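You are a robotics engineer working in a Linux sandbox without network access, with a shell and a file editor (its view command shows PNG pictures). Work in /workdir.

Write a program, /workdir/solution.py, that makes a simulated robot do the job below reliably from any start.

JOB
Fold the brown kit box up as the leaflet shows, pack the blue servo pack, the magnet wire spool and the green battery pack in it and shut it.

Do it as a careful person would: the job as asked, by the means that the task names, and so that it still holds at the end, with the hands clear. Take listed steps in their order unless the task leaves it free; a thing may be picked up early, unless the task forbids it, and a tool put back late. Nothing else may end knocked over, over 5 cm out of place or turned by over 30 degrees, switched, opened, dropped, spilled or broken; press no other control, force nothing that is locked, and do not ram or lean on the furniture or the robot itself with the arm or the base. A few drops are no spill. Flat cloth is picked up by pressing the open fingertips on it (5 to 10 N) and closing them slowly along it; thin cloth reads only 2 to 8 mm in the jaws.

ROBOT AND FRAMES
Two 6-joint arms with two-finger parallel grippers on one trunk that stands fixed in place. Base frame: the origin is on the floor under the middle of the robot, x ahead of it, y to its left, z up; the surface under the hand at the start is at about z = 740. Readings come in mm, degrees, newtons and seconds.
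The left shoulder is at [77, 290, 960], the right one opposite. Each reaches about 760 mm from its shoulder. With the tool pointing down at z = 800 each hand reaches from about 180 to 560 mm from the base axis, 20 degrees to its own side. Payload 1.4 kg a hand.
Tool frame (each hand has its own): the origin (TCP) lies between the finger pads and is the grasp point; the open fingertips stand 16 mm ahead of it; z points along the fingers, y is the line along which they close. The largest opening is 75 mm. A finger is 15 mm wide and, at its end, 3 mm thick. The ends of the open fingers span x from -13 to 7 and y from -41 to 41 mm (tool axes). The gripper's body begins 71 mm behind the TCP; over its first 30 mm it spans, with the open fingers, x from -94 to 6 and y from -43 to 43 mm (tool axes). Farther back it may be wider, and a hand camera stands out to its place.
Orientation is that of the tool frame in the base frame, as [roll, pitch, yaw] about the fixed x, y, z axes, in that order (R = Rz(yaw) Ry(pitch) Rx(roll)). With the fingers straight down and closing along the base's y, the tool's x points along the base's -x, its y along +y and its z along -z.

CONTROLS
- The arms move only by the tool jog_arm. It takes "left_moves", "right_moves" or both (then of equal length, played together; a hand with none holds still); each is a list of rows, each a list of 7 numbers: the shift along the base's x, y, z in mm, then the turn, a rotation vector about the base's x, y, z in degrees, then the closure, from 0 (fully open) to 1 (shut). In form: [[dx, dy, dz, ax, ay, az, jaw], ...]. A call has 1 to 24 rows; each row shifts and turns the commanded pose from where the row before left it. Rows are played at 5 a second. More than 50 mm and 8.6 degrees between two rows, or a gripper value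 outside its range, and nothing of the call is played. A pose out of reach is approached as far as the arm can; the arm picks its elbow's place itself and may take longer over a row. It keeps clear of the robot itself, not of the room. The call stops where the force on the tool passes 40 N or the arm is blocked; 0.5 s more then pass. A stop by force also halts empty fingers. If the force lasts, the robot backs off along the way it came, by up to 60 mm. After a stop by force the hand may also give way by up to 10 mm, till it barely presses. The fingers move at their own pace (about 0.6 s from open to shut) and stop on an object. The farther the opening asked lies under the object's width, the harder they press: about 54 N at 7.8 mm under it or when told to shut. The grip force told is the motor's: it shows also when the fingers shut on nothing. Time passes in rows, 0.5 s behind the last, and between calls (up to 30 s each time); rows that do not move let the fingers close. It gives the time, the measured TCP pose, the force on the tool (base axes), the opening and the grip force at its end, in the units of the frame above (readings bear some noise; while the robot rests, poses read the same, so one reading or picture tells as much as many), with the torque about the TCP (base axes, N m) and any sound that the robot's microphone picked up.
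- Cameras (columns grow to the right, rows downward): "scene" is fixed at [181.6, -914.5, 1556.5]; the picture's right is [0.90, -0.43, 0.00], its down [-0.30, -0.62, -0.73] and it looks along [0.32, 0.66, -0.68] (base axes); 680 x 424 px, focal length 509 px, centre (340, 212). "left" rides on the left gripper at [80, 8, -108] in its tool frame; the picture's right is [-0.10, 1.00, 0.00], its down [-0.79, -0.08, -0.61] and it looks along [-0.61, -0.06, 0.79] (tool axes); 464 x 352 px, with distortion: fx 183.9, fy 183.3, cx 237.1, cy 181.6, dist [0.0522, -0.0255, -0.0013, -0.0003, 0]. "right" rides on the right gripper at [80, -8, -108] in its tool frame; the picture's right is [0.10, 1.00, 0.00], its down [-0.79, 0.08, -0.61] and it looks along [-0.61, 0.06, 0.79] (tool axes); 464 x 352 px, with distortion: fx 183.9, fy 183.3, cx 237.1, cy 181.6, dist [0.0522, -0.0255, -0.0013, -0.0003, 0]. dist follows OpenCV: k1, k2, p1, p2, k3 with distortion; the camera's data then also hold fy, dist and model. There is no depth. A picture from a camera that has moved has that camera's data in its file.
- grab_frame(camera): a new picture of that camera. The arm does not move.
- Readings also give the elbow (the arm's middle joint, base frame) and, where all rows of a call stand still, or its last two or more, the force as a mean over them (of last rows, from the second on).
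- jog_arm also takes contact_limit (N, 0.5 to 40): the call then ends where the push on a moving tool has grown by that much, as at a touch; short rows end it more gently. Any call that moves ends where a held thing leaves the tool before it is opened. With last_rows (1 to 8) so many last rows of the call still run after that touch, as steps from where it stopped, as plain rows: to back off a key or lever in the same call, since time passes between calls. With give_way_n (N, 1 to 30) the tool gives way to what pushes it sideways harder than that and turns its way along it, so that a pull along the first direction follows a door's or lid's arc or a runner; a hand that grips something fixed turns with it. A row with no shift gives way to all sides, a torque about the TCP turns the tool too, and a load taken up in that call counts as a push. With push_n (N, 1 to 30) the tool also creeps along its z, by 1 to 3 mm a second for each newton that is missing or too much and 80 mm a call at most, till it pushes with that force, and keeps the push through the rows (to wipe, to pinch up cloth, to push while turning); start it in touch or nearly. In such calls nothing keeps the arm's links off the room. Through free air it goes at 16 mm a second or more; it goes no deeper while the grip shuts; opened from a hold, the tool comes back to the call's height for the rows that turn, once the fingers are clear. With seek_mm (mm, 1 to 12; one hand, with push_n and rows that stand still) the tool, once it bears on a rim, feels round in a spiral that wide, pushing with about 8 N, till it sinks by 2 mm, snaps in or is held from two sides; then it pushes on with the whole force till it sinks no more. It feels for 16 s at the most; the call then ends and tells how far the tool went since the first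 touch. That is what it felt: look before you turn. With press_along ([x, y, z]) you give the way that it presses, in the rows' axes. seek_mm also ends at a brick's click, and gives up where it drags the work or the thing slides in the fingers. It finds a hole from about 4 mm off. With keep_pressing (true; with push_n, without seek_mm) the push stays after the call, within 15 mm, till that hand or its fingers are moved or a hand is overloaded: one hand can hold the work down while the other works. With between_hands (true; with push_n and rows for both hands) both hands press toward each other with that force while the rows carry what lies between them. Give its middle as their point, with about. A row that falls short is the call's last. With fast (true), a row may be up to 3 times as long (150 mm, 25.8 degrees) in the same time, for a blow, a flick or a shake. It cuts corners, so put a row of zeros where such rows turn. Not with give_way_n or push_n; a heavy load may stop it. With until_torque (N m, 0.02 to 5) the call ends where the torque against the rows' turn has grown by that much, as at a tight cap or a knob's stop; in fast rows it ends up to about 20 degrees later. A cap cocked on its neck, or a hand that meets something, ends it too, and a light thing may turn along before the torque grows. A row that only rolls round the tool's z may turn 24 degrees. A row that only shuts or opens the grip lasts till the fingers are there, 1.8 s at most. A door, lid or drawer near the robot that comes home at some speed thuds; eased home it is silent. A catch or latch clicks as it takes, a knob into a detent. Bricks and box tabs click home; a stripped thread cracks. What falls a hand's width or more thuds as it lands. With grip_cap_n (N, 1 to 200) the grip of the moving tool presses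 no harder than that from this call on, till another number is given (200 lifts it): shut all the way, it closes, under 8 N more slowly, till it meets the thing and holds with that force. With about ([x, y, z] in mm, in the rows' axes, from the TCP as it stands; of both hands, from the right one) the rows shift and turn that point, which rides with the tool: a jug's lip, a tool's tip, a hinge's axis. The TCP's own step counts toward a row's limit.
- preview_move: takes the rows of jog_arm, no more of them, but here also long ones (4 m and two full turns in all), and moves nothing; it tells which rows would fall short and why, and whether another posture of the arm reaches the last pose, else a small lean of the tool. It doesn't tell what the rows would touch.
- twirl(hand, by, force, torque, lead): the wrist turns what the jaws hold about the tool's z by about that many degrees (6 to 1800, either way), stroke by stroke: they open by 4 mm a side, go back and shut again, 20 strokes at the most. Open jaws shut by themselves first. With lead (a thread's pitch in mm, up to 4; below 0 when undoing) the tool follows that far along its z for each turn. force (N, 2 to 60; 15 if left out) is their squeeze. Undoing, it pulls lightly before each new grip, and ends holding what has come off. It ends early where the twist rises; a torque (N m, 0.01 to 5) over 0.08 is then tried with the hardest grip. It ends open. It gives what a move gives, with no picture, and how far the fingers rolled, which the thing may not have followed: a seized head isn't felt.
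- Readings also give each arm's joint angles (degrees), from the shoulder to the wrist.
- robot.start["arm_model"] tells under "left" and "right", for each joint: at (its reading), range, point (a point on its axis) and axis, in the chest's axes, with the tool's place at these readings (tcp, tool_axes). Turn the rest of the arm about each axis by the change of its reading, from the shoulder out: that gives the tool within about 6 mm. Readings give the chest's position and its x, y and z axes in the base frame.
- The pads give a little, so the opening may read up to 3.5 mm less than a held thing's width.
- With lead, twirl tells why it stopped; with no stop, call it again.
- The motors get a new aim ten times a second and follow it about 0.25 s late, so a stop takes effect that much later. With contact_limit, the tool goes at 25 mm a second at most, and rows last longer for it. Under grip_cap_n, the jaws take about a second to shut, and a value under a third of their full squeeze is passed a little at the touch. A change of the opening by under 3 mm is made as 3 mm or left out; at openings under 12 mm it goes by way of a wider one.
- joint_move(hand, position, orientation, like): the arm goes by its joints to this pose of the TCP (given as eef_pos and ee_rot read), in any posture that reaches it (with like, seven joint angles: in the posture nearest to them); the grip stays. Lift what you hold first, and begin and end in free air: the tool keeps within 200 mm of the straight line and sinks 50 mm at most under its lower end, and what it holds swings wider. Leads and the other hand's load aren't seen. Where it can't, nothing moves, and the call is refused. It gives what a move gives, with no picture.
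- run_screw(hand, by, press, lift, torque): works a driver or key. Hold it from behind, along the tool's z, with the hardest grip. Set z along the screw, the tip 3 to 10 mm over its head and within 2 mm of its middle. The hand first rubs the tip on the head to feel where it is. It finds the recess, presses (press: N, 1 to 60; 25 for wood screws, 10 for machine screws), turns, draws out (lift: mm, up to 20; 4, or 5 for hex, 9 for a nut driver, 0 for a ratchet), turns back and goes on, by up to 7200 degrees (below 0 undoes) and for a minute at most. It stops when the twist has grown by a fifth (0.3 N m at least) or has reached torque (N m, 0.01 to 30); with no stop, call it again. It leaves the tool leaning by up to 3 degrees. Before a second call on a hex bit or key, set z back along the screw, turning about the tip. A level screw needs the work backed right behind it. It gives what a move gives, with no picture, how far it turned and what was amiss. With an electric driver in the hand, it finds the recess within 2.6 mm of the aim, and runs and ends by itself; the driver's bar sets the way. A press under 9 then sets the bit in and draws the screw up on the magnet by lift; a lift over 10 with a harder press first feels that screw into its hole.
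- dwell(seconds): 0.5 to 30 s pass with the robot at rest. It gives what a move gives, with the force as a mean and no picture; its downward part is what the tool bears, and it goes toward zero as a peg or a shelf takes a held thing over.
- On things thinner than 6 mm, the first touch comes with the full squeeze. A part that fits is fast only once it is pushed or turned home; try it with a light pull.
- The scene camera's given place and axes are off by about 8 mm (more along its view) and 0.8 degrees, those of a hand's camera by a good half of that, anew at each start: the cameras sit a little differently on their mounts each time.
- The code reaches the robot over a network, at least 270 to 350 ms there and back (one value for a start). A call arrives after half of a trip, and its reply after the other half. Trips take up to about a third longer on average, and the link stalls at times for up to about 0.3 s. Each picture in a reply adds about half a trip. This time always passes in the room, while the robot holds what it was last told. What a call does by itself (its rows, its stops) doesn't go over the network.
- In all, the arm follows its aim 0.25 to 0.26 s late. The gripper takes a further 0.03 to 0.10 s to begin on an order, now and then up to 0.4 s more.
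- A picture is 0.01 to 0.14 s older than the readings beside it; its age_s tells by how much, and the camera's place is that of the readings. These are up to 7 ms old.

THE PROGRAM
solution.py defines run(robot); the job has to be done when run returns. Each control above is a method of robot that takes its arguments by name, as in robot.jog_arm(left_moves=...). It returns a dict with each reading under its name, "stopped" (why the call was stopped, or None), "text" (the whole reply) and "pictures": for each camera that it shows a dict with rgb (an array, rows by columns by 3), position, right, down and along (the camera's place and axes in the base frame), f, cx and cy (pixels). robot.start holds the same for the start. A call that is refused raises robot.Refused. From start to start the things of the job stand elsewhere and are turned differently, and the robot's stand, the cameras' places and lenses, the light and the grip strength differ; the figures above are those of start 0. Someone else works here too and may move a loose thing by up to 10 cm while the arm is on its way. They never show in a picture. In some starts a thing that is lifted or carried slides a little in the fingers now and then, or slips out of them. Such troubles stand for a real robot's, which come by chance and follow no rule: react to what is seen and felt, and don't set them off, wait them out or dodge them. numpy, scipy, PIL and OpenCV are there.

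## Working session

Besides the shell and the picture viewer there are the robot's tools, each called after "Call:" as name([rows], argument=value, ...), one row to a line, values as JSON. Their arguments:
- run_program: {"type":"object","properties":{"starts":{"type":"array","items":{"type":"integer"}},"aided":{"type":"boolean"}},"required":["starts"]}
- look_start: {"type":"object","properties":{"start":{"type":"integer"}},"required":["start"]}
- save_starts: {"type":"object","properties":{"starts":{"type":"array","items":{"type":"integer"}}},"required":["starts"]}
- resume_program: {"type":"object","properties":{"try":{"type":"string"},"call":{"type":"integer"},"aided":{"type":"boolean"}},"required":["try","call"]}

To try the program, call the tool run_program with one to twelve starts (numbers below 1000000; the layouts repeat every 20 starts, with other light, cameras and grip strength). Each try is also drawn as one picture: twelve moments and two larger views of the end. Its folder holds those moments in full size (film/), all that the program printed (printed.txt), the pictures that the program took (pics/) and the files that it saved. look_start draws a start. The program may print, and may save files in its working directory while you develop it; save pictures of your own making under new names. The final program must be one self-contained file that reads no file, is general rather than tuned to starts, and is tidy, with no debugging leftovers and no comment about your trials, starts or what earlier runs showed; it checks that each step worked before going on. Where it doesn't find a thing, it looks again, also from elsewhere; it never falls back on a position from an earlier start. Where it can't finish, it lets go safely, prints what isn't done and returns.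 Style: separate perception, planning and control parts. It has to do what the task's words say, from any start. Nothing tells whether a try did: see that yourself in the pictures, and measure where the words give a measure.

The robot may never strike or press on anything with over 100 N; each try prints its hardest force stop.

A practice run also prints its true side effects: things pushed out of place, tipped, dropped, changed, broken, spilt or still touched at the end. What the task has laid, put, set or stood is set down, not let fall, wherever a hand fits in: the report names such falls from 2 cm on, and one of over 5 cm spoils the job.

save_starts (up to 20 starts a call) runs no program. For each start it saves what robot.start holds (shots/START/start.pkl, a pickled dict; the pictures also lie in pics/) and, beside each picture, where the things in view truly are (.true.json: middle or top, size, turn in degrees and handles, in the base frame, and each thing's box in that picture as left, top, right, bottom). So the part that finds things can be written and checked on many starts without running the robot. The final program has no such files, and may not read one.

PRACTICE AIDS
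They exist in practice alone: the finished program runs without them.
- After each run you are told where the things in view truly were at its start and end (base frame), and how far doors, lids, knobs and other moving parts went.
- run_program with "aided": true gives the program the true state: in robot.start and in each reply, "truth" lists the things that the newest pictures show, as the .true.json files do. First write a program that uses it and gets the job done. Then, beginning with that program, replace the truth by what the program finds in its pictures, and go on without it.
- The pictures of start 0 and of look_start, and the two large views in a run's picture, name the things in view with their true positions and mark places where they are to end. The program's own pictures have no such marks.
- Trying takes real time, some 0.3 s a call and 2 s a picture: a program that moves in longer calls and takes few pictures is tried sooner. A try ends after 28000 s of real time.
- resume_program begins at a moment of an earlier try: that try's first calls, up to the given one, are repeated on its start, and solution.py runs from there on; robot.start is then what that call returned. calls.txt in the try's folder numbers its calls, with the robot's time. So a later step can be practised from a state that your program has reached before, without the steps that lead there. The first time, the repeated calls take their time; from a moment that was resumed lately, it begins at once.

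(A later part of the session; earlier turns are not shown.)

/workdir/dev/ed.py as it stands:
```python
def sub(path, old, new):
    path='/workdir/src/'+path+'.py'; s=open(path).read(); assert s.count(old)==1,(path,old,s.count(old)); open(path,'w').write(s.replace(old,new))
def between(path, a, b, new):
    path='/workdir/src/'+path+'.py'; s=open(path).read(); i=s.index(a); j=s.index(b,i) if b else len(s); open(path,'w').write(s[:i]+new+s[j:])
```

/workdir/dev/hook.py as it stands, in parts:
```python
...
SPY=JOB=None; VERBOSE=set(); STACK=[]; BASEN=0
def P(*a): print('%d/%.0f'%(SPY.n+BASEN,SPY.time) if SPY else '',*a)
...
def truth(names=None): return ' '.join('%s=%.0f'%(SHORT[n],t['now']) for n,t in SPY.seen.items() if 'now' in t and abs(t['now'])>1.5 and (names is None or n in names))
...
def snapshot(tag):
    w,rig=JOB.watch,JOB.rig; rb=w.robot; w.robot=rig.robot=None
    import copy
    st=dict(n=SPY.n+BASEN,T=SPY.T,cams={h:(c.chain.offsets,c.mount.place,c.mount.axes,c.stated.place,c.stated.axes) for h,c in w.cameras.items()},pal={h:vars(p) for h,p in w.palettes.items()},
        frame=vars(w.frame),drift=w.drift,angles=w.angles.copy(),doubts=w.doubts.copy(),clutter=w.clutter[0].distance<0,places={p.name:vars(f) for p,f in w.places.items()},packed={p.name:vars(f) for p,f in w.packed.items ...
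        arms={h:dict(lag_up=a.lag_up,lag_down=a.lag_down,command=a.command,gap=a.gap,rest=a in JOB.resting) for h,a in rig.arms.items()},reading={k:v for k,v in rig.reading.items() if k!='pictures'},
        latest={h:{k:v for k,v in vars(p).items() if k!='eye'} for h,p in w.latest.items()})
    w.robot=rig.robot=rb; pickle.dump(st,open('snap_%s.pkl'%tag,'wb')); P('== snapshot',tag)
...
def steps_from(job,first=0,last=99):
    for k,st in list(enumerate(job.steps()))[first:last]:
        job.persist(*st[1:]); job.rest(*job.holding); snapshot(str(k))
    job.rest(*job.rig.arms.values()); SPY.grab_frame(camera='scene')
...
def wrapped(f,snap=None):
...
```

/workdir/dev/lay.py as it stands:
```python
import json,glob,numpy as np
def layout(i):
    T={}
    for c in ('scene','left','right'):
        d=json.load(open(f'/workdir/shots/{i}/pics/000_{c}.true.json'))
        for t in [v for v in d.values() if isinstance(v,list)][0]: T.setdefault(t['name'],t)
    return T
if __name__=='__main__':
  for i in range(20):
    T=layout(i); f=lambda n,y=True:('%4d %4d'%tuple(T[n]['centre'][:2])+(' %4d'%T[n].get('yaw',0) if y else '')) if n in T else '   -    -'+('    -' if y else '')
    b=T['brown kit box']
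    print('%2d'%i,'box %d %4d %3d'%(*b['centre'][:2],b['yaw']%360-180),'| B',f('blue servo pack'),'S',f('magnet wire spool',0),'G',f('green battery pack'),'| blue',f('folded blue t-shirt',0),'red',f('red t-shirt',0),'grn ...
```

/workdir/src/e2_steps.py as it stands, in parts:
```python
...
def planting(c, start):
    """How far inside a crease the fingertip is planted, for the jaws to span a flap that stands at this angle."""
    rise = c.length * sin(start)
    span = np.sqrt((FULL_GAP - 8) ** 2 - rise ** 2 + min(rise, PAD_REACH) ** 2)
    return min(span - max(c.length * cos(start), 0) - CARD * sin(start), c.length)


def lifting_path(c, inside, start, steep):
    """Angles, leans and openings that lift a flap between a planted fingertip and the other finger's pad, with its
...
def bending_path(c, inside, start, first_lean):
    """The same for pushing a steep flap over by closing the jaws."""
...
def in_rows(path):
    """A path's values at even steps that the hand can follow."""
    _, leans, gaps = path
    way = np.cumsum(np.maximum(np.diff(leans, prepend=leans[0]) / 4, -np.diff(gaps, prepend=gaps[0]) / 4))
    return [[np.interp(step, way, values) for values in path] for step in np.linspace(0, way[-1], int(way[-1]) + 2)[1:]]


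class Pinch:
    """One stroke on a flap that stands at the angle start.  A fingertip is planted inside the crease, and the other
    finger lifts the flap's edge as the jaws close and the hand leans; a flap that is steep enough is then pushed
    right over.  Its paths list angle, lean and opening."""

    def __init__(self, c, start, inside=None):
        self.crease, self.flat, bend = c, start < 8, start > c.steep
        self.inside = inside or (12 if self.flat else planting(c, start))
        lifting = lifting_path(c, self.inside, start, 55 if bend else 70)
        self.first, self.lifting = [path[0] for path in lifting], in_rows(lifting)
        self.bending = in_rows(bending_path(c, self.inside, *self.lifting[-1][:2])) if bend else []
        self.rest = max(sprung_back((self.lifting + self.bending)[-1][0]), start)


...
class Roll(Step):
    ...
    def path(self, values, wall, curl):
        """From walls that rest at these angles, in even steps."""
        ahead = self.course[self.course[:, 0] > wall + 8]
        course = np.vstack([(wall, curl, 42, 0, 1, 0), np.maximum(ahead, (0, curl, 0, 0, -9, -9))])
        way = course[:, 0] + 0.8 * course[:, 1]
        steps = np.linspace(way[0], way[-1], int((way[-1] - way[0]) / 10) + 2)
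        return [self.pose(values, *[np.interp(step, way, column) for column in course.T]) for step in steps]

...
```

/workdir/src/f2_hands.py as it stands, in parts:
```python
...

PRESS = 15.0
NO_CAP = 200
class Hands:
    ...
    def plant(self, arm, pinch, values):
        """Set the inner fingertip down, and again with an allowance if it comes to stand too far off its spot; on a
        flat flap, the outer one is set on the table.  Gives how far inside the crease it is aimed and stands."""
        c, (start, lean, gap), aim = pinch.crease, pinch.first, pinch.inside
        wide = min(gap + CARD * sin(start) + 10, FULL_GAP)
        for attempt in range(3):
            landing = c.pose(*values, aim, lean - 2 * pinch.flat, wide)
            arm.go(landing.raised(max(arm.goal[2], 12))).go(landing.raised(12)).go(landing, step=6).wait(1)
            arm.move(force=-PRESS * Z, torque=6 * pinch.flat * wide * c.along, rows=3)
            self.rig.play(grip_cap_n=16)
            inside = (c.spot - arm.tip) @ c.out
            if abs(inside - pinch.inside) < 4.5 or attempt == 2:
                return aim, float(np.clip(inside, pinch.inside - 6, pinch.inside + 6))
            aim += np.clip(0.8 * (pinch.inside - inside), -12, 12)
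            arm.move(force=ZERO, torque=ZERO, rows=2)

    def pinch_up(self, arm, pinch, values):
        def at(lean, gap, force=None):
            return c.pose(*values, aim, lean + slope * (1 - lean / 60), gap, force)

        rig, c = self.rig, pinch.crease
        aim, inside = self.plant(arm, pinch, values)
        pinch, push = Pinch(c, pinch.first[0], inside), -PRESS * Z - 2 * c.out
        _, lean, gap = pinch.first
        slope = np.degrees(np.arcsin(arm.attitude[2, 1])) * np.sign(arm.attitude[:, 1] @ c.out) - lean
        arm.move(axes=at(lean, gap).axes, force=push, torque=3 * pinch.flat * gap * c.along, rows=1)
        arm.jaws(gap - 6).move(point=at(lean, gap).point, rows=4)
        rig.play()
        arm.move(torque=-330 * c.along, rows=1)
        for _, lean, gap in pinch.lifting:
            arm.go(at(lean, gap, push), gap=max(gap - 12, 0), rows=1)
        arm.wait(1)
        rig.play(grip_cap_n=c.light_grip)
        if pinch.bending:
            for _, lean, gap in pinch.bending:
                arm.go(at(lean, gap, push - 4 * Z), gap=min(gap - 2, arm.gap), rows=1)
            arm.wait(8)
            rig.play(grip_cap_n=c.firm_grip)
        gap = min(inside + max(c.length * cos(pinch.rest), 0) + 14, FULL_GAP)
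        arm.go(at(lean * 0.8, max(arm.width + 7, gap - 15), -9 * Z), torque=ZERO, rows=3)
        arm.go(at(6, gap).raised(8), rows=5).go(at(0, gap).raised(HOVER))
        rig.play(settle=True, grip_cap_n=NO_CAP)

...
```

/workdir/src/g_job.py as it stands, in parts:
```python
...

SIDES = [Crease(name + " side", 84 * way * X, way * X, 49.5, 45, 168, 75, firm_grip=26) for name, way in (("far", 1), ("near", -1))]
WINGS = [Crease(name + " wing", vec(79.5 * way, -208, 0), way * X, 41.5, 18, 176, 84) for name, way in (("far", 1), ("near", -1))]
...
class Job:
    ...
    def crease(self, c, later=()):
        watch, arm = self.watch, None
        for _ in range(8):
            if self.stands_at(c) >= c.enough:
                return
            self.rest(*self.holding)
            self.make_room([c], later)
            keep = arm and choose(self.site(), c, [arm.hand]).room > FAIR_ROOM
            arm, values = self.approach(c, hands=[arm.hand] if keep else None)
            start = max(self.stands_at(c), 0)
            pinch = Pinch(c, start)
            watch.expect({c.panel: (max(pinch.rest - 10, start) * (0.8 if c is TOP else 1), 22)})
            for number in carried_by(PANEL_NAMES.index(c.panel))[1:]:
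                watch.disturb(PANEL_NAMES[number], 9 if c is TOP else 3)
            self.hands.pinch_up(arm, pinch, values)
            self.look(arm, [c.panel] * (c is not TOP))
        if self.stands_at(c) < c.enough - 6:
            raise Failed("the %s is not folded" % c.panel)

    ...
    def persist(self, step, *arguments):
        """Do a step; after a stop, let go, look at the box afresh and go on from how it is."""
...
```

View /workdir/start0/pics/000_scene.png

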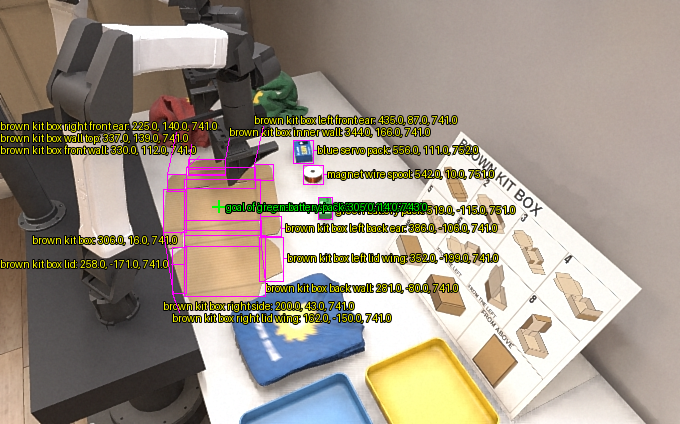

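```bash
cd /workdir; sed -n 95,260p old/src8/e_plan.py; sed -n 1,110p old/src8/g_job.py
```

```text
def choose(frame, poses, ranges, kinds=(0,), hands=HANDS, blocks=(), avoid=None):
    """The stance with the most room.  poses(kind, *values) lists the poses of the step; each value has a range
    (least, best, most, the room that it is worth to stay at the best)."""
    low, best, high, worth = vec(*ranges).T

    def rate(hand, kind, values):
        room, balls = zip(*[assess(hand, frame, pose, blocks) for pose in poses(kind, *values.T)])
        if avoid is not None:
            room += tuple(room_between(own, other[:, None]).min(0) for own in balls for other in avoid)
        cost = (worth * ((values - best) / np.maximum(high - best, best - low)) ** 2).sum(-1)
        return np.min(room, 0), cost

    options = [(*search(lambda values: rate(hand, kind, values), low, high), hand, kind) for hand in hands for kind in kinds]
    values, room, _, hand, kind = max(options, key=lambda option: option[2])
    values = (kind, *map(np.asarray, values))
    return Stance(hand, values, room, np.array([assess(hand, frame, pose)[1] for pose in poses(*values)]))


def scaled(v, share):
    return np.asarray(share)[..., None] * v


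@dataclass(frozen=True)
class Crease:
    """A crease that is folded from the flat.  spot is its middle, out points along the flap."""
    panel: str
    spot: np.ndarray
    out: np.ndarray
    length: float
    half_span: float
    overfold: float
    light_grip: float = 8.0
    firm_grip: float = 16.0

    @property
    def along(self):
        return np.cross(Z, self.out)

    def radial(self, angle):
        return self.out * cos(angle) + Z * sin(angle)

    def normal(self, angle):
        return Z * cos(angle) - self.out * sin(angle)

    def pose(self, facing, slide, roll, inside, lean, gap, force=None):
        """The jaws across the crease, the inner fingertip on the card, the hand leant the way that the flap folds."""
        axes = turn(self.out, roll) @ tool_axes(heading(self.along) + facing)
        place = self.spot - inside * self.out + scaled(self.along, slide) + CARD * Z
        return Pose(place, turn(-self.along, lean) @ axes, finger_point(axes, -self.out, gap), gap, force)

    def poses(self, *values):
        inside = FULL_GAP - 8 - self.length
        return [self.pose(*values, inside, 0, FULL_GAP).raised(HOVER), self.pose(*values, inside, 0, FULL_GAP, -24 * Z - 6 * self.out),
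                self.pose(*values, 10, 40, 50, -22 * Z - 6 * self.out), self.pose(*values, inside + 10, 47, 25, -14 * Z)]

    def plan(self, frame, blocks=()):
        return choose(frame, self.poses, [(-self.half_span, 0, self.half_span, 1), (-28, 0, 28, 7)], (0, 180), blocks=blocks)


EAR_OVERFOLD = 166.0


@dataclass(frozen=True)
class Ear:
    """An ear of a standing side wall; side and end tell at which corner of the box."""
    panel: str
    side: int
    end: int

    def pose(self, facing, head_start, angle, wall=86.0, gap=0.0):
        """The ear between the fingers.  The hand may begin turned ahead of the ear, to spare its wrist."""
        sense = self.side * self.end
        tilt = turn(self.side * Y, 90 - wall)
        away = self.end * facing > 0
        place = vec(0, self.end * 71.2, 29) + apply(turn(Z, sense * angle), self.end * (42 if away else 50) * Y)
        axes = tool_axes(facing + sense * np.maximum(min(angle, 158), head_start))
        return Pose(vec(self.side * 84, 0, 0) + apply(tilt, place), tilt @ axes, FINGERTIP, gap)

    def poses(self, *values):
        return [self.pose(*values, 0).raised(HOVER)] + [self.pose(*values, angle) for angle in (0, 45, 75, 105, 135, EAR_OVERFOLD)]

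    def plan(self, frame, hand):
        return choose(frame, self.poses, [(0, 0, 45, 10)], (90, -90), [hand])


class Roll:
    """The front wall is raised by one finger, and the other takes the creased inner wall down over the ears."""
    crease = Crease("front wall", vec(0, 74.5, CARD / 2), Y, 52, 12, 90)
    lean = 38.0

    def pose(self, facing, slide, roll, place, lean, gap, force=None):
        axes = turn(Y, roll) @ tool_axes(facing)
        return Pose(place + scaled(X, slide), turn(-X, lean) @ axes, finger_point(axes, Y, gap), gap, force)

    def raising(self, values, angle, extra=0.0):
        c = self.crease
        corner = c.spot + c.length * c.radial(angle) - CARD / 2 * c.normal(angle)
        overlap = min(max(corner[2] - 1, 0) / cos(self.lean), 21)
        force = (np.interp(angle, (20, 50, 80), (3.5, 4, 5.5)) + extra) * c.normal(angle) - np.interp(angle, (20, 65), (5, 1)) * c.radial(angle)
        return self.pose(*values, corner - overlap * c.radial(max(angle, 90 - self.lean)), self.lean, FULL_GAP, force)

    def beside(self, values, angle):
        pose = self.raising(values, angle)
        return Pose(pose.place + np.interp(angle, (0, 30), (32, 14)) * Y, pose.axes, pose.point, pose.gap)

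    def tucking(self, values, share, extra=0.0):
        out, height, lean, gap, push, down = (np.interp(share, range(7), steps) for steps in (
            (84, 83, 81, 78, 76.5, 76, 76), (31, 30, 29, 27, 20, 10, 9), (self.lean, self.lean, 20, 0, 0, 0, 10),
            (FULL_GAP, 54, 46, 35, 26, 24, 9), (5, 4, 3, 3, 3, 2, 0), (0, 1, 5, 7, 5, 2, 0)))
        return self.pose(*values, vec(0, out, height), lean, gap, -(push + extra) * Y - down * Z)

    def poses(self, *values):
        return [self.beside(values, 0).raised(HOVER), self.beside(values, 0), self.raising(values, 0), self.raising(values, 50),
                self.tucking(values, 1), self.tucking(values, 5)]

    def plan(self, frame, blocks=()):
        return choose(frame, self.poses, [(-10, 0, 10, 4), (-20, 0, 20, 10)], (0, 180), blocks=blocks)


class Lid:
    """The back wall and the lid.  angle is the sum of their folds; the back wall stops at a right angle."""

    @staticmethod
    def radial(angle):
        return vec(0, -cos(angle), sin(angle))

    @staticmethod
    def normal(angle):
        return vec(0, sin(angle), cos(angle))

    def corner(self, angle):
        wall = min(max(angle - 8, 0.8 * angle), 90)
        return vec(0, -74.5, CARD / 2) + 49.2 * self.radial(wall) + 139 * self.radial(angle)

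    def lifting(self, values, angle, gap=0.0):
        """The standing flap between the jaws."""
        facing, slide = values
        lean = min(angle, 24)
        force = (1.0 * self.normal(angle) + 3.0 * self.radial(angle)) * (angle > 0)
        return Pose(self.corner(angle) + 16 * self.normal(lean) + scaled(X, slide), turn(-X, lean) @ tool_axes(facing), FINGERTIP, gap, force)

    def pushing(self, values, angle, clear=0.0):
        """The lid's front corner between the open jaws, with the hind finger on its outside."""
        facing, slide = values
        lean, overlap, gap = (np.interp(angle, (52, 110, 156), steps) for steps in ((-38, -30, -16), (25, 25, 48), (75, 75, 68)))
        axes = turn(-X, lean) @ tool_axes(facing)
        place = self.corner(angle) - overlap * self.radial(max(angle, 52)) - (CARD / 2 + clear) * self.normal(max(angle, 52))
        return Pose(place + scaled(X, slide), axes, finger_point(axes, -Y, gap), gap, 1.5 * self.normal(angle) * (clear == 0))

    def tucking(self, values, angle, flap, down, lift, force):
        """The fore finger on the flap, this far down from its crease, and the hind finger by lift above the lid."""
        facing, slide = values
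        corner = self.corner(angle)
        fore = corner + down * self.radial(angle + flap) - CARD / 2 * self.normal(angle + flap)
        span = fore - (corner - 44 * self.radial(angle) - (CARD / 2 + lift) * self.normal(angle))
        axes = turn(-X, np.degrees(np.arctan2(-span[2], span[1]))) @ tool_axes(facing)
        return Pose(fore + scaled(X, slide), axes, finger_point(axes, Y, norm(span)), norm(span), force)

    def pressing(self, values, angle, force=ZERO):
        facing, slide = values
        axes = turn(X, 8) @ tool_axes(facing)
        place = self.corner(angle) - 40 * self.radial(angle) - CARD / 2 * self.normal(angle)
        return Pose(place + scaled(X, slide), axes, finger_point(axes, -Y, 60), 60, 2 * self.normal(angle) + force)

    def plan(self, frame, poses):
        return choose(frame, lambda *values: poses(values), [(-35, 0, 35, 4)], (0, 180), ["right"])

# =====================================================================================================
# The steps of the job
# =====================================================================================================

FAR_SIDE = Crease("far side", vec(84, 0, 0), X, 49.5, 45, 149, 8, 26)
NEAR_SIDE = Crease("near side", vec(-84, 0, 0), -X, 49.5, 45, 149, 8, 26)
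FAR_WING = Crease("far wing", vec(79.5, -208, 0), X, 41.5, 18, 172, 8, 16)
NEAR_WING = Crease("near wing", vec(-79.5, -208, 0), -X, 41.5, 18, 172, 8, 16)
FLAP = Crease("flap", vec(0, -262.7, 0), -Y, 40, 35, 168, 8, 16)
TOP = Crease("wall top", vec(0, 123.7, 0), Y, 52.3, 12, 155, 6, 14)
EARS = [Ear("far front ear", 1, 1), Ear("near front ear", -1, 1), Ear("far back ear", 1, -1), Ear("near back ear", -1, -1)]
PARTS = [Part("green battery pack", (60, 32, 22), (40, 0, 90)), Part("blue servo pack", (66, 44, 24), (-30, -30, 0)),
         Part("magnet wire spool", (48, 48, 23), (-22, 28, 90), True)]
PRESS = 20.0
SLOW = False


def lifting_path(c, inside, start, steep):
    """Angles, leans and openings that lift a flap between a planted fingertip and the other finger's pad, with its
    edge sticking to the pad, until the hand can lean no farther or the flap stands steep to the jaws."""
    angle = np.arange(start, 170.0)
    x, z = inside + c.length * cos(angle), c.length * sin(angle)
    gap = np.sqrt(np.maximum(x * x + z * z - z[0] ** 2, 1))
    lean = np.degrees(np.arctan2(z, x) - np.arctan2(z[0], gap))
    count = max(np.argmax((lean > 45) | (angle - lean > steep)), 1)
    return angle[:count], lean[:count], gap[:count]


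def bending_path(c, inside, start, first_lean):
    """The same for pushing a steep flap over by closing the jaws."""
    angle = np.linspace(start, c.overfold, 40)
    lean = np.linspace(first_lean, 42, 40)
    between = angle - lean
    on_pad = inside * cos(lean) + c.length * cos(between) + CARD * sin(between)
    on_tip = (inside * sin(angle) + CARD) / np.maximum(sin(between), 0.3)
    return angle, lean, np.minimum.accumulate(np.where(between < 90, on_pad, on_tip))


def in_rows(path):
    """A path's values at even steps that the hand can follow."""
    _, leans, gaps = path
    way = np.cumsum(np.maximum(np.diff(leans, prepend=leans[0]) / 4, -np.diff(gaps, prepend=gaps[0]) / 4))
    return [[np.interp(step, way, values) for values in path] for step in np.linspace(0, way[-1], int(way[-1]) + 2)[1:]]


class Hands:
    """What the hands can do with the card."""

    def __init__(self, rig):
        self.rig = rig

    def press_down(self, hand, pose):
        arm = self.rig[hand]
        self.rig.travel(arm, pose.raised(HOVER))
        arm.move(pose.place + 22 * Z).move(pose.place, step=10).move(force=pose.push)
        self.rig.play()
        return arm

    def withdraw(self, *arms):
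        for arm in arms:
            arm.move(force=ZERO, torque=ZERO).shift(max(HOVER - arm.goal[2], 10) * Z)
            self.rig.play()

    def pinch_up(self, c, stance, start, bend):
        """One stroke on a flap that stands at the angle start; with bend it is pushed right over."""
        rig, arm = self.rig, self.rig[stance.hand]
        reach = max(c.length * cos(start), 0) + CARD * sin(start)
        inside = 10 if start < 8 else min(FULL_GAP - 8 - reach, c.length, 38 if c is TOP else 99)
        lifting = lifting_path(c, inside, start, 55 if bend else 70)
        angle, lean, gap = (values[0] for values in lifting)
        at = lambda lean, gap, force=None: c.pose(*stance.values, inside, lean, gap, force)
        wide = min(inside + reach + 10, FULL_GAP)
        flat = start < 8
        landing = at(-2 * flat, wide)
        arm.go(landing.raised(max(arm.goal[2], 20))).go(landing.raised(15)).go(landing, step=7).wait(1)
        arm.move(force=-PRESS * Z - 3 * c.out, torque=5 * flat * wide * c.along)
        arm.jaws(gap - 6).move(point=at(0, gap).point, rows=4)
        rig.play(grip_cap_n=16)
        slope = np.degrees(np.arcsin(arm.attitude[2, 1])) * np.sign(arm.attitude[:, 1] @ c.out)
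        DEV(c.panel, 'start %.0f inside %.0f found %.1f slope %.0f to %.0f/%.0f' % (start, inside, arm.width - gap, slope, lifting[0][-1], lifting[1][-1]), WATCH())
        arm.move(torque=-330 * c.along, rows=1)
        for k, (angle, lean, gap) in enumerate(in_rows(lifting)):
            arm.go(at(lean + slope * (1 - lean / 60), gap, -PRESS * Z - 3 * c.out), gap=max(gap - 12, 0), rows=1)
            if SLOW and k % 3 == 2: rig.play(grip_cap_n=c.light_grip); DEV('      %.0f/%.0f w%.0f/%.0f' % (angle, lean, arm.width, gap), WATCH())
        arm.wait(1)
        rig.play(grip_cap_n=c.light_grip)
        DEV('   lifted', 'w%.0f/%.0f' % (arm.width, gap), WATCH())
        if bend:
            for angle, lean, gap in in_rows(bending_path(c, inside, angle, lean)):
                arm.go(at(lean + slope * (1 - lean / 60), gap, -PRESS * Z - 3 * c.out), gap=min(gap - 2, arm.gap), rows=1)
            arm.wait(8)
            rig.play(grip_cap_n=c.firm_grip)
            DEV('   bent', 'w%.0f/%.0f' % (arm.width, gap), rig.reading[arm.hand + '_finger_force'], WATCH())
        rest = 0.62 * (angle - 13)
        gap = min(inside + max(c.length * cos(rest), 0) + 12, FULL_GAP)
        arm.go(at(lean * 0.8, max(arm.width + 7, gap - 15), -9 * Z), torque=ZERO, rows=3)
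        arm.go(at(6, gap).raised(8), rows=5).go(at(0, gap).raised(HOVER))
        rig.play(settle=True, grip_cap_n=200)

    def fold_ear(self, ear, stance, wall, start):
        rig, arm = self.rig, self.rig[stance.hand]
        head_start = max(float(stance.values[1]), start)
        fork = 22 + 0.45 * (head_start - start)
        at = lambda angle, wall=86.0, gap=0.0: ear.pose(*stance.values, angle, wall, gap)
        above = at(start, 88, fork)
        above.place = at(start, wall).place + ear.side * 2 * X
        arm.go(above.raised(60)).go(above, step=14)
        arm.go(at((start + head_start) / 2, 86, fork / 3), rows=2).go(at(head_start), rows=2).wait(2)
        rig.play(grip_cap_n=25)
```

```bash
cd /workdir; sed -n 110,147p old/src8/g_job.py; grep -n "class Roll" -A42 old/src10/e2_steps.py | head -70; grep -n "def roll_over" -A22 old/src10/f2_hands.py; grep -n "def roll_over" -A18 old/src10/g_job.py
```

```text
        rig.play(grip_cap_n=25)
        DEV(ear.panel, arm, WATCH())
        for angle in np.linspace(head_start, EAR_OVERFOLD, int((EAR_OVERFOLD - head_start) / 7.5) + 2)[1:]:
            arm.go(at(angle), rows=1)
        arm.wait(4)
        rig.play()
        DEV('   over', arm, WATCH())
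        for angle in np.linspace(EAR_OVERFOLD, 92, 10)[1:]:
            arm.go(at(angle), rows=1)
        arm.go(at(90, 85, 26), rows=2).go(at(90, 87, 26).raised(HOVER - 5))
        rig.play(grip_cap_n=200)
        DEV('   done', WATCH())

    def roll_over(self, stance, start):
        rig, arm, roll, values = self.rig, self.rig[stance.hand], Roll(), stance.values
        first = roll.raising(values, start)
        beside = roll.beside(values, start)
        arm.go(beside.raised(max(beside.place[2], 25))).move(first.place + 10 * Y, step=8).go(first, force=-4 * Y - 2 * Z, rows=3)
        rig.play()
        DEV('roll', arm, WATCH())
        extra, angle = 0.0, start
        for aim in (45, 62, 74):
            for angle in np.linspace(angle, aim, int(abs(aim - angle) / 6) + 2)[1:]:
                arm.go(roll.raising(values, angle, extra), rows=1)
            rig.play()
            extra += np.clip(0.15 * (arm.goal - arm.tip) @ roll.crease.normal(angle), -1.5, 1.5)
            DEV('%.0f extra %.1f' % (angle, extra), arm, WATCH())
        rig.robot.grab_frame(camera=arm.hand)
        for share, rows in ((1, 4), (1.5, 3), (2, 3), (2.5, 3), (3, 3), (3.5, 3), (4, 3), (5, 3), (5.3, 2), (5.6, 2), (6, 2)):
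            arm.go(roll.tucking(values, share, extra * (share < 4)), rows=rows)
            rig.play(grip_cap_n=200); DEV(share, arm, rig.reading[arm.hand + '_finger_force'], WATCH())
        arm.move(gap=0, rows=2)
        rig.play(); DEV('shut', arm, rig.reading[arm.hand + '_finger_force'], WATCH())
        rig.robot.grab_frame(camera=arm.hand)
        arm.go(roll.tucking(values, 5), gap=0, point=arm.point, rows=3)
        rig.play(); DEV('upright', arm, WATCH())
        arm.move(force=ZERO, rows=2).move(gap=24, rows=3).shift(60 * Z)
        rig.play(); DEV('released', WATCH())
135:class Roll(Step):
136-    """The front wall is raised by one finger, and the other takes the creased inner wall down over the ears."""
137-    crease = Crease("front wall", vec(0, 74.5, CARD / 2), Y, 52, 12, 90, 85)
138-    ranges = (-10, 0, 10, 4), (-20, 0, 20, 10)
139-    lean = 38.0
140-
141-    def pose(self, facing, slide, roll, place, lean, gap, force=None):
142-        axes = turn(Y, roll) @ tool_axes(facing)
143-        return Pose(place + scaled(X, slide), turn(-X, lean) @ axes, finger_point(axes, Y, gap), gap, force)
144-
145-    def raising(self, values, angle, extra=0.0):
146-        c = self.crease
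147-        corner = c.spot + c.length * c.radial(angle) - CARD / 2 * c.normal(angle)
148-        overlap = min(max(corner[2] - 1, 0) / cos(self.lean), 21)
149-        force = (np.interp(angle, (20, 50, 80), (3.5, 4, 5.5)) + extra) * c.normal(angle) - np.interp(angle, (20, 65), (5, 1)) * c.radial(angle)
150-        return self.pose(*values, corner - overlap * c.radial(max(angle, 90 - self.lean)), self.lean, FULL_GAP, force)
151-
152-    def beside(self, values, angle):
153-        pose = self.raising(values, angle)
154-        return Pose(pose.place + np.interp(angle, (0, 30), (32, 14)) * Y, pose.axes, pose.point, pose.gap)
155-
156-    def tucking(self, values, share, extra=0.0):
157-        out, height, lean, gap, push, down = (np.interp(share, range(7), steps) for steps in (
158-            (84, 83, 81, 78, 76.5, 76, 76), (31, 30, 29, 27, 20, 10, 9), (self.lean, self.lean, 20, 0, 0, 0, 10),
159-            (FULL_GAP, 54, 46, 35, 26, 24, 9), (5, 4, 3, 3, 3, 2, 0), (0, 1, 5, 7, 5, 2, 0)))
160-        return self.pose(*values, vec(0, out, height), lean, gap, -(push + extra) * Y - down * Z)
161-
162-    def poses(self, *values):
163-        return [self.beside(values, 0).raised(HOVER), self.beside(values, 0), self.raising(values, 0), self.raising(values, 50),
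164-                self.tucking(values, 1), self.tucking(values, 5)]
165-
166-
167-class Lid(Step):
168-    """The back wall and the lid.  angle is the sum of their folds; the back wall stops at a right angle."""
169-    hands, ranges = ("right",), ((-35, 0, 35, 4),)
170-
171-    @staticmethod
172-    def radial(angle):
173-        return vec(0, -cos(angle), sin(angle))
174-
175-    @staticmethod
176-    def normal(angle):
177-        return vec(0, sin(angle), cos(angle))
92:    def roll_over(self, arm, roll, values, start):
93-        """Raise the front wall, take the inner wall down over the ears, and squeeze its tabs into their slots."""
94-        rig, first, beside = self.rig, roll.raising(values, start), roll.beside(values, start)
95-        arm.go(beside.raised(max(beside.place[2], 25))).move(first.place + 10 * Y, step=8).go(first, force=-4 * Y - 2 * Z, rows=3)
96-        rig.play(grip_cap_n=NO_CAP)
97-        extra, angle = 0.0, start
98-        for aim in (45, 62, 74):
99-            for angle in np.linspace(angle, aim, int(abs(aim - angle) / 6) + 2)[1:]:
100-                arm.go(roll.raising(values, angle, extra), rows=1)
101-            rig.play()
102-            extra += np.clip(0.15 * (arm.goal - arm.tip) @ roll.crease.normal(angle), -1.5, 1.5)
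103-        for share, rows in ((1, 4), (1.5, 3), (2, 3), (2.5, 3), (3, 3), (3.5, 3), (4, 3), (5, 3), (5.3, 2), (5.6, 2), (6, 2)):
104-            arm.go(roll.tucking(values, share, extra * (share < 4)), rows=rows)
105-            rig.play()
106-        arm.move(gap=0, rows=2)
107-        rig.play()
108-        arm.go(roll.tucking(values, 5), gap=0, point=arm.point, rows=3)
109-        rig.play()
110-        arm.move(force=ZERO, rows=2).move(gap=24, rows=3).shift((HOVER - arm.goal[2]) * Z)
111-        rig.play(settle=True)
112-
113-    def lift_lid(self, arm, lid, values, flap):
114-        """Lift the lid by its flap, far enough for it to stay off the table."""
242:    def roll_over(self):
243-        watch = self.watch
244-        for _ in range(3):
245-            if watch.angle("front wall") > 85 and watch.angle("inner wall") > 85:
246-                return
247-            if watch.angle("front wall") < 10:
248-                self.crease(TOP, [ROLL])
249-            self.make_room([ROLL])
250-            self.steady(ROLL_HOLD, ROLL)
251-            arm, values = self.approach(ROLL, panels=["front wall"])
252-            start = max(watch.angle("front wall"), 0)
253-            watch.expect(UNROLLED, ROLLED)
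254-            self.hands.roll_over(arm, ROLL, values, start)
255-            self.look(arm, ["front wall"])
256-        if watch.angle("inner wall") < 85:
257-            raise Failed("the front wall's tabs are not in their slots")
258-
259-    def fold_lid(self):
260-        self.crease(FLAP, WINGS)
```

```bash
cd /workdir; for s in 12 15 17 18 3 6; do echo "== $s"; python dev/lv.py 62 $s | grep -E "^[0-9]+ P " | grep -v "wall top" | cut -c1-110; done
```

```text
== 12
25 P far side l 180 -1 -0 r24 <12 12 12> |l fs 7/6(8) |l fs 6/6(4)
34 P far side l 180 -0 0 r24 <12 12 14> |l fs 14/12(6) |l fs 12/12
43 P far side l 180 -1 -0 r24 <18 18 21> |l fs 21/20(4) |l fs 19/20
52 P far side l 180 -15 -0 r24 <19 19 20> |l fs 34/32
59 P far side l 180 -22 1 r24 <24 24 27> |l fs 57/56
66 P far side l 180 -29 1 r24 <32 32 36> |l fs 75/76
74 P far side l 180 -29 2 r24 <42 38 41 n2> |l fs 81/82
89 P near side l 0 -27 10 r24 <12 17 15 n2> |l ns 2/3(8) |l ns 0/3
99 P near side l 0 -27 8 r24 <12 12 8> |l ns 14/14(8) |l ns 14/14
108 P near side l 0 -26 8 r24 <18 18 15> |l ns 27/23(5) |l ns 23/23
117 P near side l 0 -27 11 r24 <20 20 17> |l ns 36/36
124 P near side l 0 -20 15 r23 <26 26 23> |l ns 75/76
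== 15
25 P near side l 0 -27 16 r23 <12 16 15 n2> |l ns 3/4(8) |l ns 1/4
35 P near side l 0 -20 15 r23 <12 12 9> |l ns 12/11(8) |l ns 12/11
44 P near side l 0 -27 15 r23 <18 18 14> |l ns 20/17(8) |l ns 16/17
54 P near side l 0 -24 16 r23 <19 19 19> |l ns 32/29(5) |l ns 27/29
63 P near side l 0 -23 19 r22 <22 22 21> |l ns 41/40(4)
70 P near side l 0 -17 23 r22 <27 27 25> |l ns 75/76
83 P far side l 180 16 9 r20 <12 12 16> |l fs 6/5(9) |l fs 3/5
92 P far side l 180 14 9 r19 <12 12 16> |l fs 5/7(9) |l fs 3/7
101 P far side l 180 14 9 r19 <12 13 16 n3> |l fs 23/24(5) |l fs 22/24
112 P far side l 180 15 9 r19 <20 20 25> |l fs 44/43
120 P far side l 180 15 9 r20 <28 24 25 n2> |l fs 74/75
129 P far side l 180 15 9 r20 <41 40 42 n3> |l fs 81/81
== 17
25 P far side l 180 19 9 r20 <12 12 10> |l fs 14/6(6) |l fs 9/6
34 P far side l 180 18 9 r19 <18 18 18> |l fs 16/8(6) |l fs 11/8
43 P far side l 180 17 9 r19 <18 18 18> |l fs 16/7(6) |l fs 11/7
52 P far side l 180 19 9 r19 <18 20 19 n3> |l fs 18/7(6) |l fs 11/7
63 P far side l 180 19 9 r20 <18 18 21> |l fs 18/8(5) |l fs 12/8
72 P far side l 180 19 9 r20 <18 18 20> |l fs 20/12(5) |l fs 15/12
81 P far side l 180 22 9 r21 <19 19 19> |l fs 26/23(4)
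88 P far side l 180 22 8 r22 <22 22 23> |l fs 38/35
== 18
25 P far side l 180 40 1 r21 <12 12 11> |l fs 17/12(5) |l fs 14/12(4) |l fs 10/12
36 P far side l 180 38 1 r21 <18 18 18> |l fs 28/24(4)
43 P far side l 180 29 1 r21 <22 22 23> |l fs 38/36
57 P far side r 0 -19 -6 r23 <28 28 31> |r fs 76/76
65 P near side r 180 -14 -0 r24 <12 12 10> |r ns 11/8(9) |r ns 8/8
74 P near side r 180 -14 -0 r24 <18 18 14> |r ns 15/12(9) |r ns 11/12
83 P near side r 180 -1 -0 r24 <18 18 15> |r ns 22/22(7) |r ns 20/22
92 P near side r 180 0 -0 r24 <20 20 18> |r ns 35/37(4) |r ns 34/37
102 P near side r 180 0 -0 r24 <24 24 24> |r ns 60/63
109 P near side r 180 0 -0 r24 <34 34 37> |r ns 75/78
== 3
24 P near side r 180 -28 -10 r23 <12 12 10> |r ns 8/5(8) |r ns 8/5
33 P near side r 180 -28 -10 r23 <12 12 11> |r ns 22/22(7) |r ns 22/22
42 P near side r 180 -24 -9 r23 <20 20 19> |r ns 35/37(4) |r ns 33/37
51 P near side r 180 2 -4 r24 <24 24 23> |r ns 58/61
58 P near side r 180 -5 -7 r24 <33 33 36> |r ns 76/78
66 P far side r 0 -45 -2 r22 <12 12 15> |r fs 1/1(9) |r fs -1/1
75 P far side r 0 -45 -2 r22 <12 12 13> |r fs 7/8(9) |r fs 5/8
84 P far side r 0 -42 -3 r21 <12 12 12> |r fs 27/25(4) |r fs 27/25
93 P far side r 0 -45 -3 r22 <22 22 21> |r fs 38/36
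100 P far side r 0 -41 -2 r22 <26 26 27> |r fs 76/75
== 6
25 P far side l 180 35 8 r19 <12 12 15> |l fs 20/16(5) |l fs 17/16
34 P far side l 180 39 7 r18 <19 19 22> |l fs 31/28
41 P far side l 180 38 8 r19 <23 23 23> |l fs 40/38
48 P far side l 180 39 9 r21 <27 27 29> |l m0.63/40 (309,-26,6)T(312,-31,4) fs 76/76
62 P near side l 0 -30 8 r24 <12 17 13 n2> |l ns 13/10(8) |l ns 11/10
72 P near side l 0 -26 8 r24 <18 22 22 n2> |l ns 25/25(5) |l ns 24/25
82 P near side l 0 -28 11 r24 <21 25 21 n2> |l ns 36/36
90 P near side l 0 -35 13 r23 <25 29 27 n2> |l ns 76/76
```

```bash
cd /workdir; python -c "
import cv2
a=cv2.imread('start0/pics/000_left.png'); b=cv2.imread('start0/pics/000_scene.png')
a=cv2.resize(a[120:352,60:420],None,fx=2.5,fy=2.5,interpolation=cv2.INTER_CUBIC); cv2.imwrite('view/a.png',a)"; python dev/rp.py 62 12 74 82 fs;  python dev/rp.py 62 15 129 137 fs; grep -n "PAD_REACH" -r old/src9 old/src10 | head
```

```text
75 l n12 [27 -24 4][99 -25 23] z[15 2] w74/75 G0 F[0 -1 19] (280,58,35) fs=76  
76 l n10 [33 -23 4][105 -25 23] z[15 2] w75/75 G0 F[-2 -2 18] (280,58,35) fs=76  
77 l n5 [30 -24 4][88 -25 18] z[14 2] w60/58 G0 F[1 -0 18] (281,58,35) fs=80  
78 l n3 [31 -23 4][83 -24 17] z[14 2] w54/52 G0 F[-1 0 19] (281,58,35) fs=88  
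79 l n22 [43 -24 6][52 -25 16] z[46 1] w13/12 G7 F[4 0 18] (281,58,35) fs=143  
80 l n13 [34 -25 70][89 -26 70] z[-1 2] w54/55 G0 F[-1 -0 -2] (281,58,35) fs=82  
82 l n4 [62 6 69][97 6 69] z[-0 1] w34/35 G0 F[1 -5 -0] (281,58,35) fs=82  
130 l n12 [37 20 4][110 21 22] z[13 9] w75/75 G0 F[-1 -0 19] (354,96,9) fs=75  
131 l n10 [49 16 4][121 17 23] z[14 9] w75/75 G0 F[-0 -2 19] (354,96,9) fs=75  
132 l n10 [43 19 4][115 20 23] z[14 9] w74/75 G0 F[-0 1 20] (354,96,9) fs=75  
133 l n5 [43 19 5][102 19 20] z[14 9] w61/60 G0 F[4 -2 15] (354,96,9) fs=77  
134 l n3 [44 19 5][97 20 18] z[13 9] w54/54 G0 F[2 -1 14] (354,96,9) fs=84  
135 l n23 [60 18 14][67 19 22] z[47 11] w10/12 G2 F[2 1 1] (354,96,9) fs=137  row 17 (left hand): the held thing left the tool;
136 l n9 [55 18 7][63 18 15] z[46 10] w12/12 G7 F[3 0 18] (354,96,9) fs=141  
137 l n13 [44 21 72][100 21 71] z[-1 9] w55/56 G0 F[-0 -1 -2] (352,94,9) fs=81  
old/src10/e2_steps.py:49:PAD_REACH = 32.0    # how far up a finger the edge of a flap may lie
old/src10/e2_steps.py:55:    span = np.sqrt((FULL_GAP - 8) ** 2 - rise ** 2 + min(rise, PAD_REACH) ** 2)
old/src10/e2_steps.py:64:    held = min(z[0], PAD_REACH)
```

View /workdir/view/a.png

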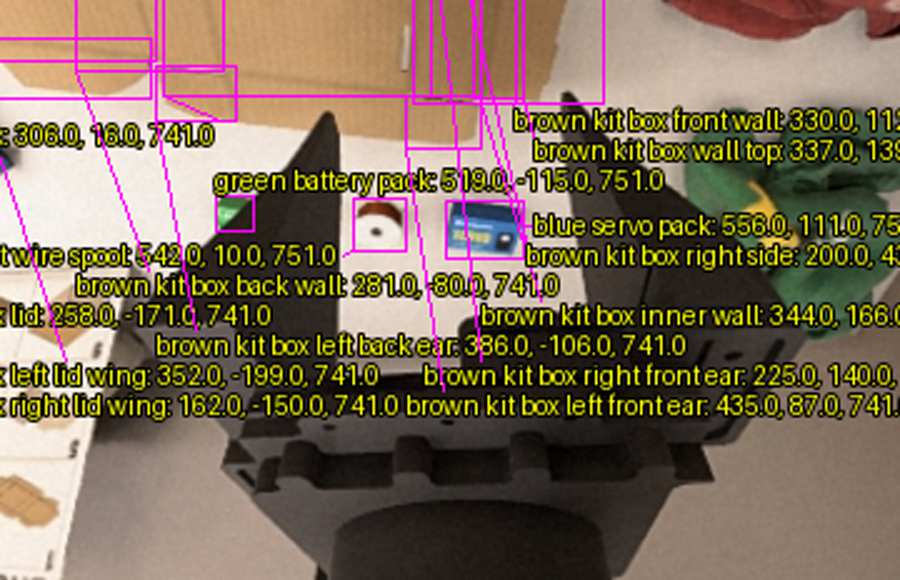

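```bash
cd /workdir; cp -r src old/src11; cat > /tmp/e.py <<'EOF'
exec(open('/workdir/dev/ed.py').read())
sub('e2_steps','PAD_REACH = 32.0 ','PAD_REACH = 40.0 ')
between('e2_steps','def in_rows(path):','class Pinch:','''def in_rows(path, pace):
    """A path's values at even steps of so many degrees or mm."""
    _, leans, gaps = path
    way = np.cumsum(np.maximum(np.diff(leans, prepend=leans[0]), -np.diff(gaps, prepend=gaps[0]))) / pace
    return [[np.interp(step, way, values) for values in path] for step in np.linspace(0, way[-1], int(way[-1]) + 2)[1:]]


LIFT_PACE = 6.5


''')
between('e2_steps','        self.crease, self.flat, bend','        self.rest = max','''        self.crease, self.low, bend = c, start < 22, start > c.steep
        self.inside = inside or (12 if start < 8 else planting(c, start))
        lifting = lifting_path(c, self.inside, start, 55 if bend else 70)
        self.first, self.lifting = [path[0] for path in lifting], in_rows(lifting, LIFT_PACE)
        self.bending = in_rows(bending_path(c, self.inside, *self.lifting[-1][:2]), 4) if bend else []
''')
sub('f2_hands','PRESS = 15.0','PRESS = 17.0')
sub('f2_hands','on a\n        flat flap, the outer','by a\n        low flap, the outer')
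sub('f2_hands','lean - 2 * pinch.flat, wide','lean - 2 * pinch.low, wide')
sub('f2_hands','torque=6 * pinch.flat * wide','torque=6 * pinch.low * wide')
sub('f2_hands','torque=3 * pinch.flat * gap','torque=5.5 * pinch.low * gap')
sub('f2_hands','push - 4 * Z), gap','push - 4 * (Z + c.out)), gap')
sub('g_job','way * X, 49.5, 45, 168, 75, firm_grip=26)','way * X, 49.5, 45, 164, 84, firm_grip=26)')
sub('g_job','''        for _ in range(8):
            if self.stands_at''','''        for _ in range(12):
            if self.stands_at''')
EOF
python /tmp/e.py; cat > solution.py <<'EOF'
exec(open('/workdir/dev/hook.py').read())
import random
_pu=Hands.pinch_up
def pu(h,arm,pinch,values):
    global LIFT_PACE
    LIFT_PACE=random.choice([4,7.5]); g=random.choice([8,12]); object.__setattr__(pinch.crease,'light_grip',g)
    P('VAR',LIFT_PACE,g,'start',pinch.crease.panel,truth([pinch.crease.panel]) or SPY.T.get(pinch.crease.panel,{}).get('now'))
    return _pu(h,arm,pinch,values)
Hands.pinch_up=pu
def main(job):
    steps_from(job,0,2); job.persist(job.fold_lid); snapshot('w')
run=wrapped(main)
EOF
cat dev/dry.py | head -60; python dev/dry.py "[15]" | tail -5
```

```text
"""dry run of solution.py on an ideal fake robot with a crude renderer: catches exceptions, and shows the plans"""
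import sys,pickle,os,numpy as np
sys.path.insert(0,'/workdir/dev')
from lay import layout
G={}; exec(open('/workdir/solution.py').read(),G); globals().update({k:v for k,v in G.items() if k[0]!='_'})
class Fake:
    class Refused(Exception): pass
    def __init__(s,i):
        s.start=pickle.load(open(f'/workdir/shots/{i}/start.pkl','rb')); s.r={k:v for k,v in s.start.items() if k not in('arm_model','pictures')}; s.r['stopped']=None; s.r['time_s']=0
    def jog_arm(s,left_moves=None,right_moves=None,**kw):
        for h,m in (('left',left_moves),('right',right_moves)):
            for row in m or []:
                assert np.isfinite(row).all() and norm(row[:3])<=50 and norm(row[3:6])<=8.6 and 0<=row[6]<=1
                p,a=read_pose(s.r,h); s.r[h+'_eef_pos']=list(p+row[:3]); s.r[h+'_ee_rot']=list(Rotation.from_matrix(turn(row[3:6])@a).as_euler('xyz',degrees=True)); s.r[h+'_gripper_width']=max(75*(1-row[6]),WIDTH[0])
        s.r['time_s']+=.2*len(left_moves or right_moves)+.9
        return dict(s.r)
    def joint_move(s,hand,position,orientation): s.r[hand+'_eef_pos']=position; s.r[hand+'_ee_rot']=orientation; return dict(s.r)
    def grab_frame(s,camera): s.r['time_s']+=.6; return dict(pictures={camera:s.start['pictures'][camera]})
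    def dwell(s,seconds): return dict(s.r)
WIDTH=[2]
def fake_survey(w,scene,pictures):
    T=layout(I); b=T['brown kit box']; w.frame=Frame(vec(*b['centre'][:2],740),wrap(b['yaw']+180))
    w.places={p:Frame(vec(*T[p.name]['centre'][:2],740),T[p.name].get('yaw',0)) for p in PARTS}
    rx,ry=RED[I]; x,y=CELLS[...,0],CELLS[...,1]
    w.clutter=[Slab((x<rx-155)|(np.hypot(x-rx,y-ry)<100)|(np.hypot(x-rx-258,y-ry-13)<105)|((y<ry-657)&(x>rx-62)),CLUTTER_HEIGHT)]
    for h in HANDS: w.latest[h]=pictures[h][0].tint(Palette.learn(pictures[h]))
    return True
def fake_see(w,hand):
    if w.other_cases: w.angles,w.doubts=w.folds(w.other_cases[-1]); w.other_cases=[]
    for k in np.flatnonzero(w.doubts>KNOWN): w.angles[k]+=FIX.get(PANEL_NAMES[k],0)*(w.angles[k]>20)
    w.doubts=np.minimum(w.doubts,2); w.drift=2; return w.frame
FIX={'far side':3,'near side':3,'far wing':3,'near wing':3,"wall top":10,**{e.panel:1 for e in EARS}}
RED={0:(295,352),1:(295,301),2:(345,402),3:(295,352),4:(295,301),5:(345,352),6:(345,301),7:(295,301),8:(295,402),9:(395,401),10:(395,302),11:(345,402),12:(295,402),13:(395,402),14:(295,452),15:(345,352),16:(345,452),17:(345,402),18:(295,251),19:(345,452)}
Watch.survey=fake_survey; Watch.see_box=fake_see; Watch.see_parts=lambda w,h,ps:{p:w.place_of(p) for p in ps}
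_pu=Hands.pick_up
def pu(h,arm,part,pose,span):
    WIDTH[0]=span; r=_pu(h,arm,part,pose,span); WIDTH[0]=2; return r
Hands.pick_up=pu
os.makedirs('/tmp/dry',exist_ok=True); so=sys.stdout
for I in eval(sys.argv[1]) if sys.argv[1:] else [15]:
    os.makedirs('/tmp/dry/%d'%I,exist_ok=True); os.chdir('/tmp/dry/%d'%I); G['run'](Fake(I)); sys.stdout=so
    L=open('out.txt').read().splitlines(); print(I,' | '.join(l.split(' ',1)[1] for l in L if any(k in l for k in('station','ABORT','STOP','end ','PICK')) or (' room ' in l and float(l.split(' room ')[1].split()[0])<8))+'  t='+L[-1].split()[0])
    if any('CRASH' in l for l in L): print('\n'.join(L[-14:]))
15 end  cpu 8  t=214/583
```

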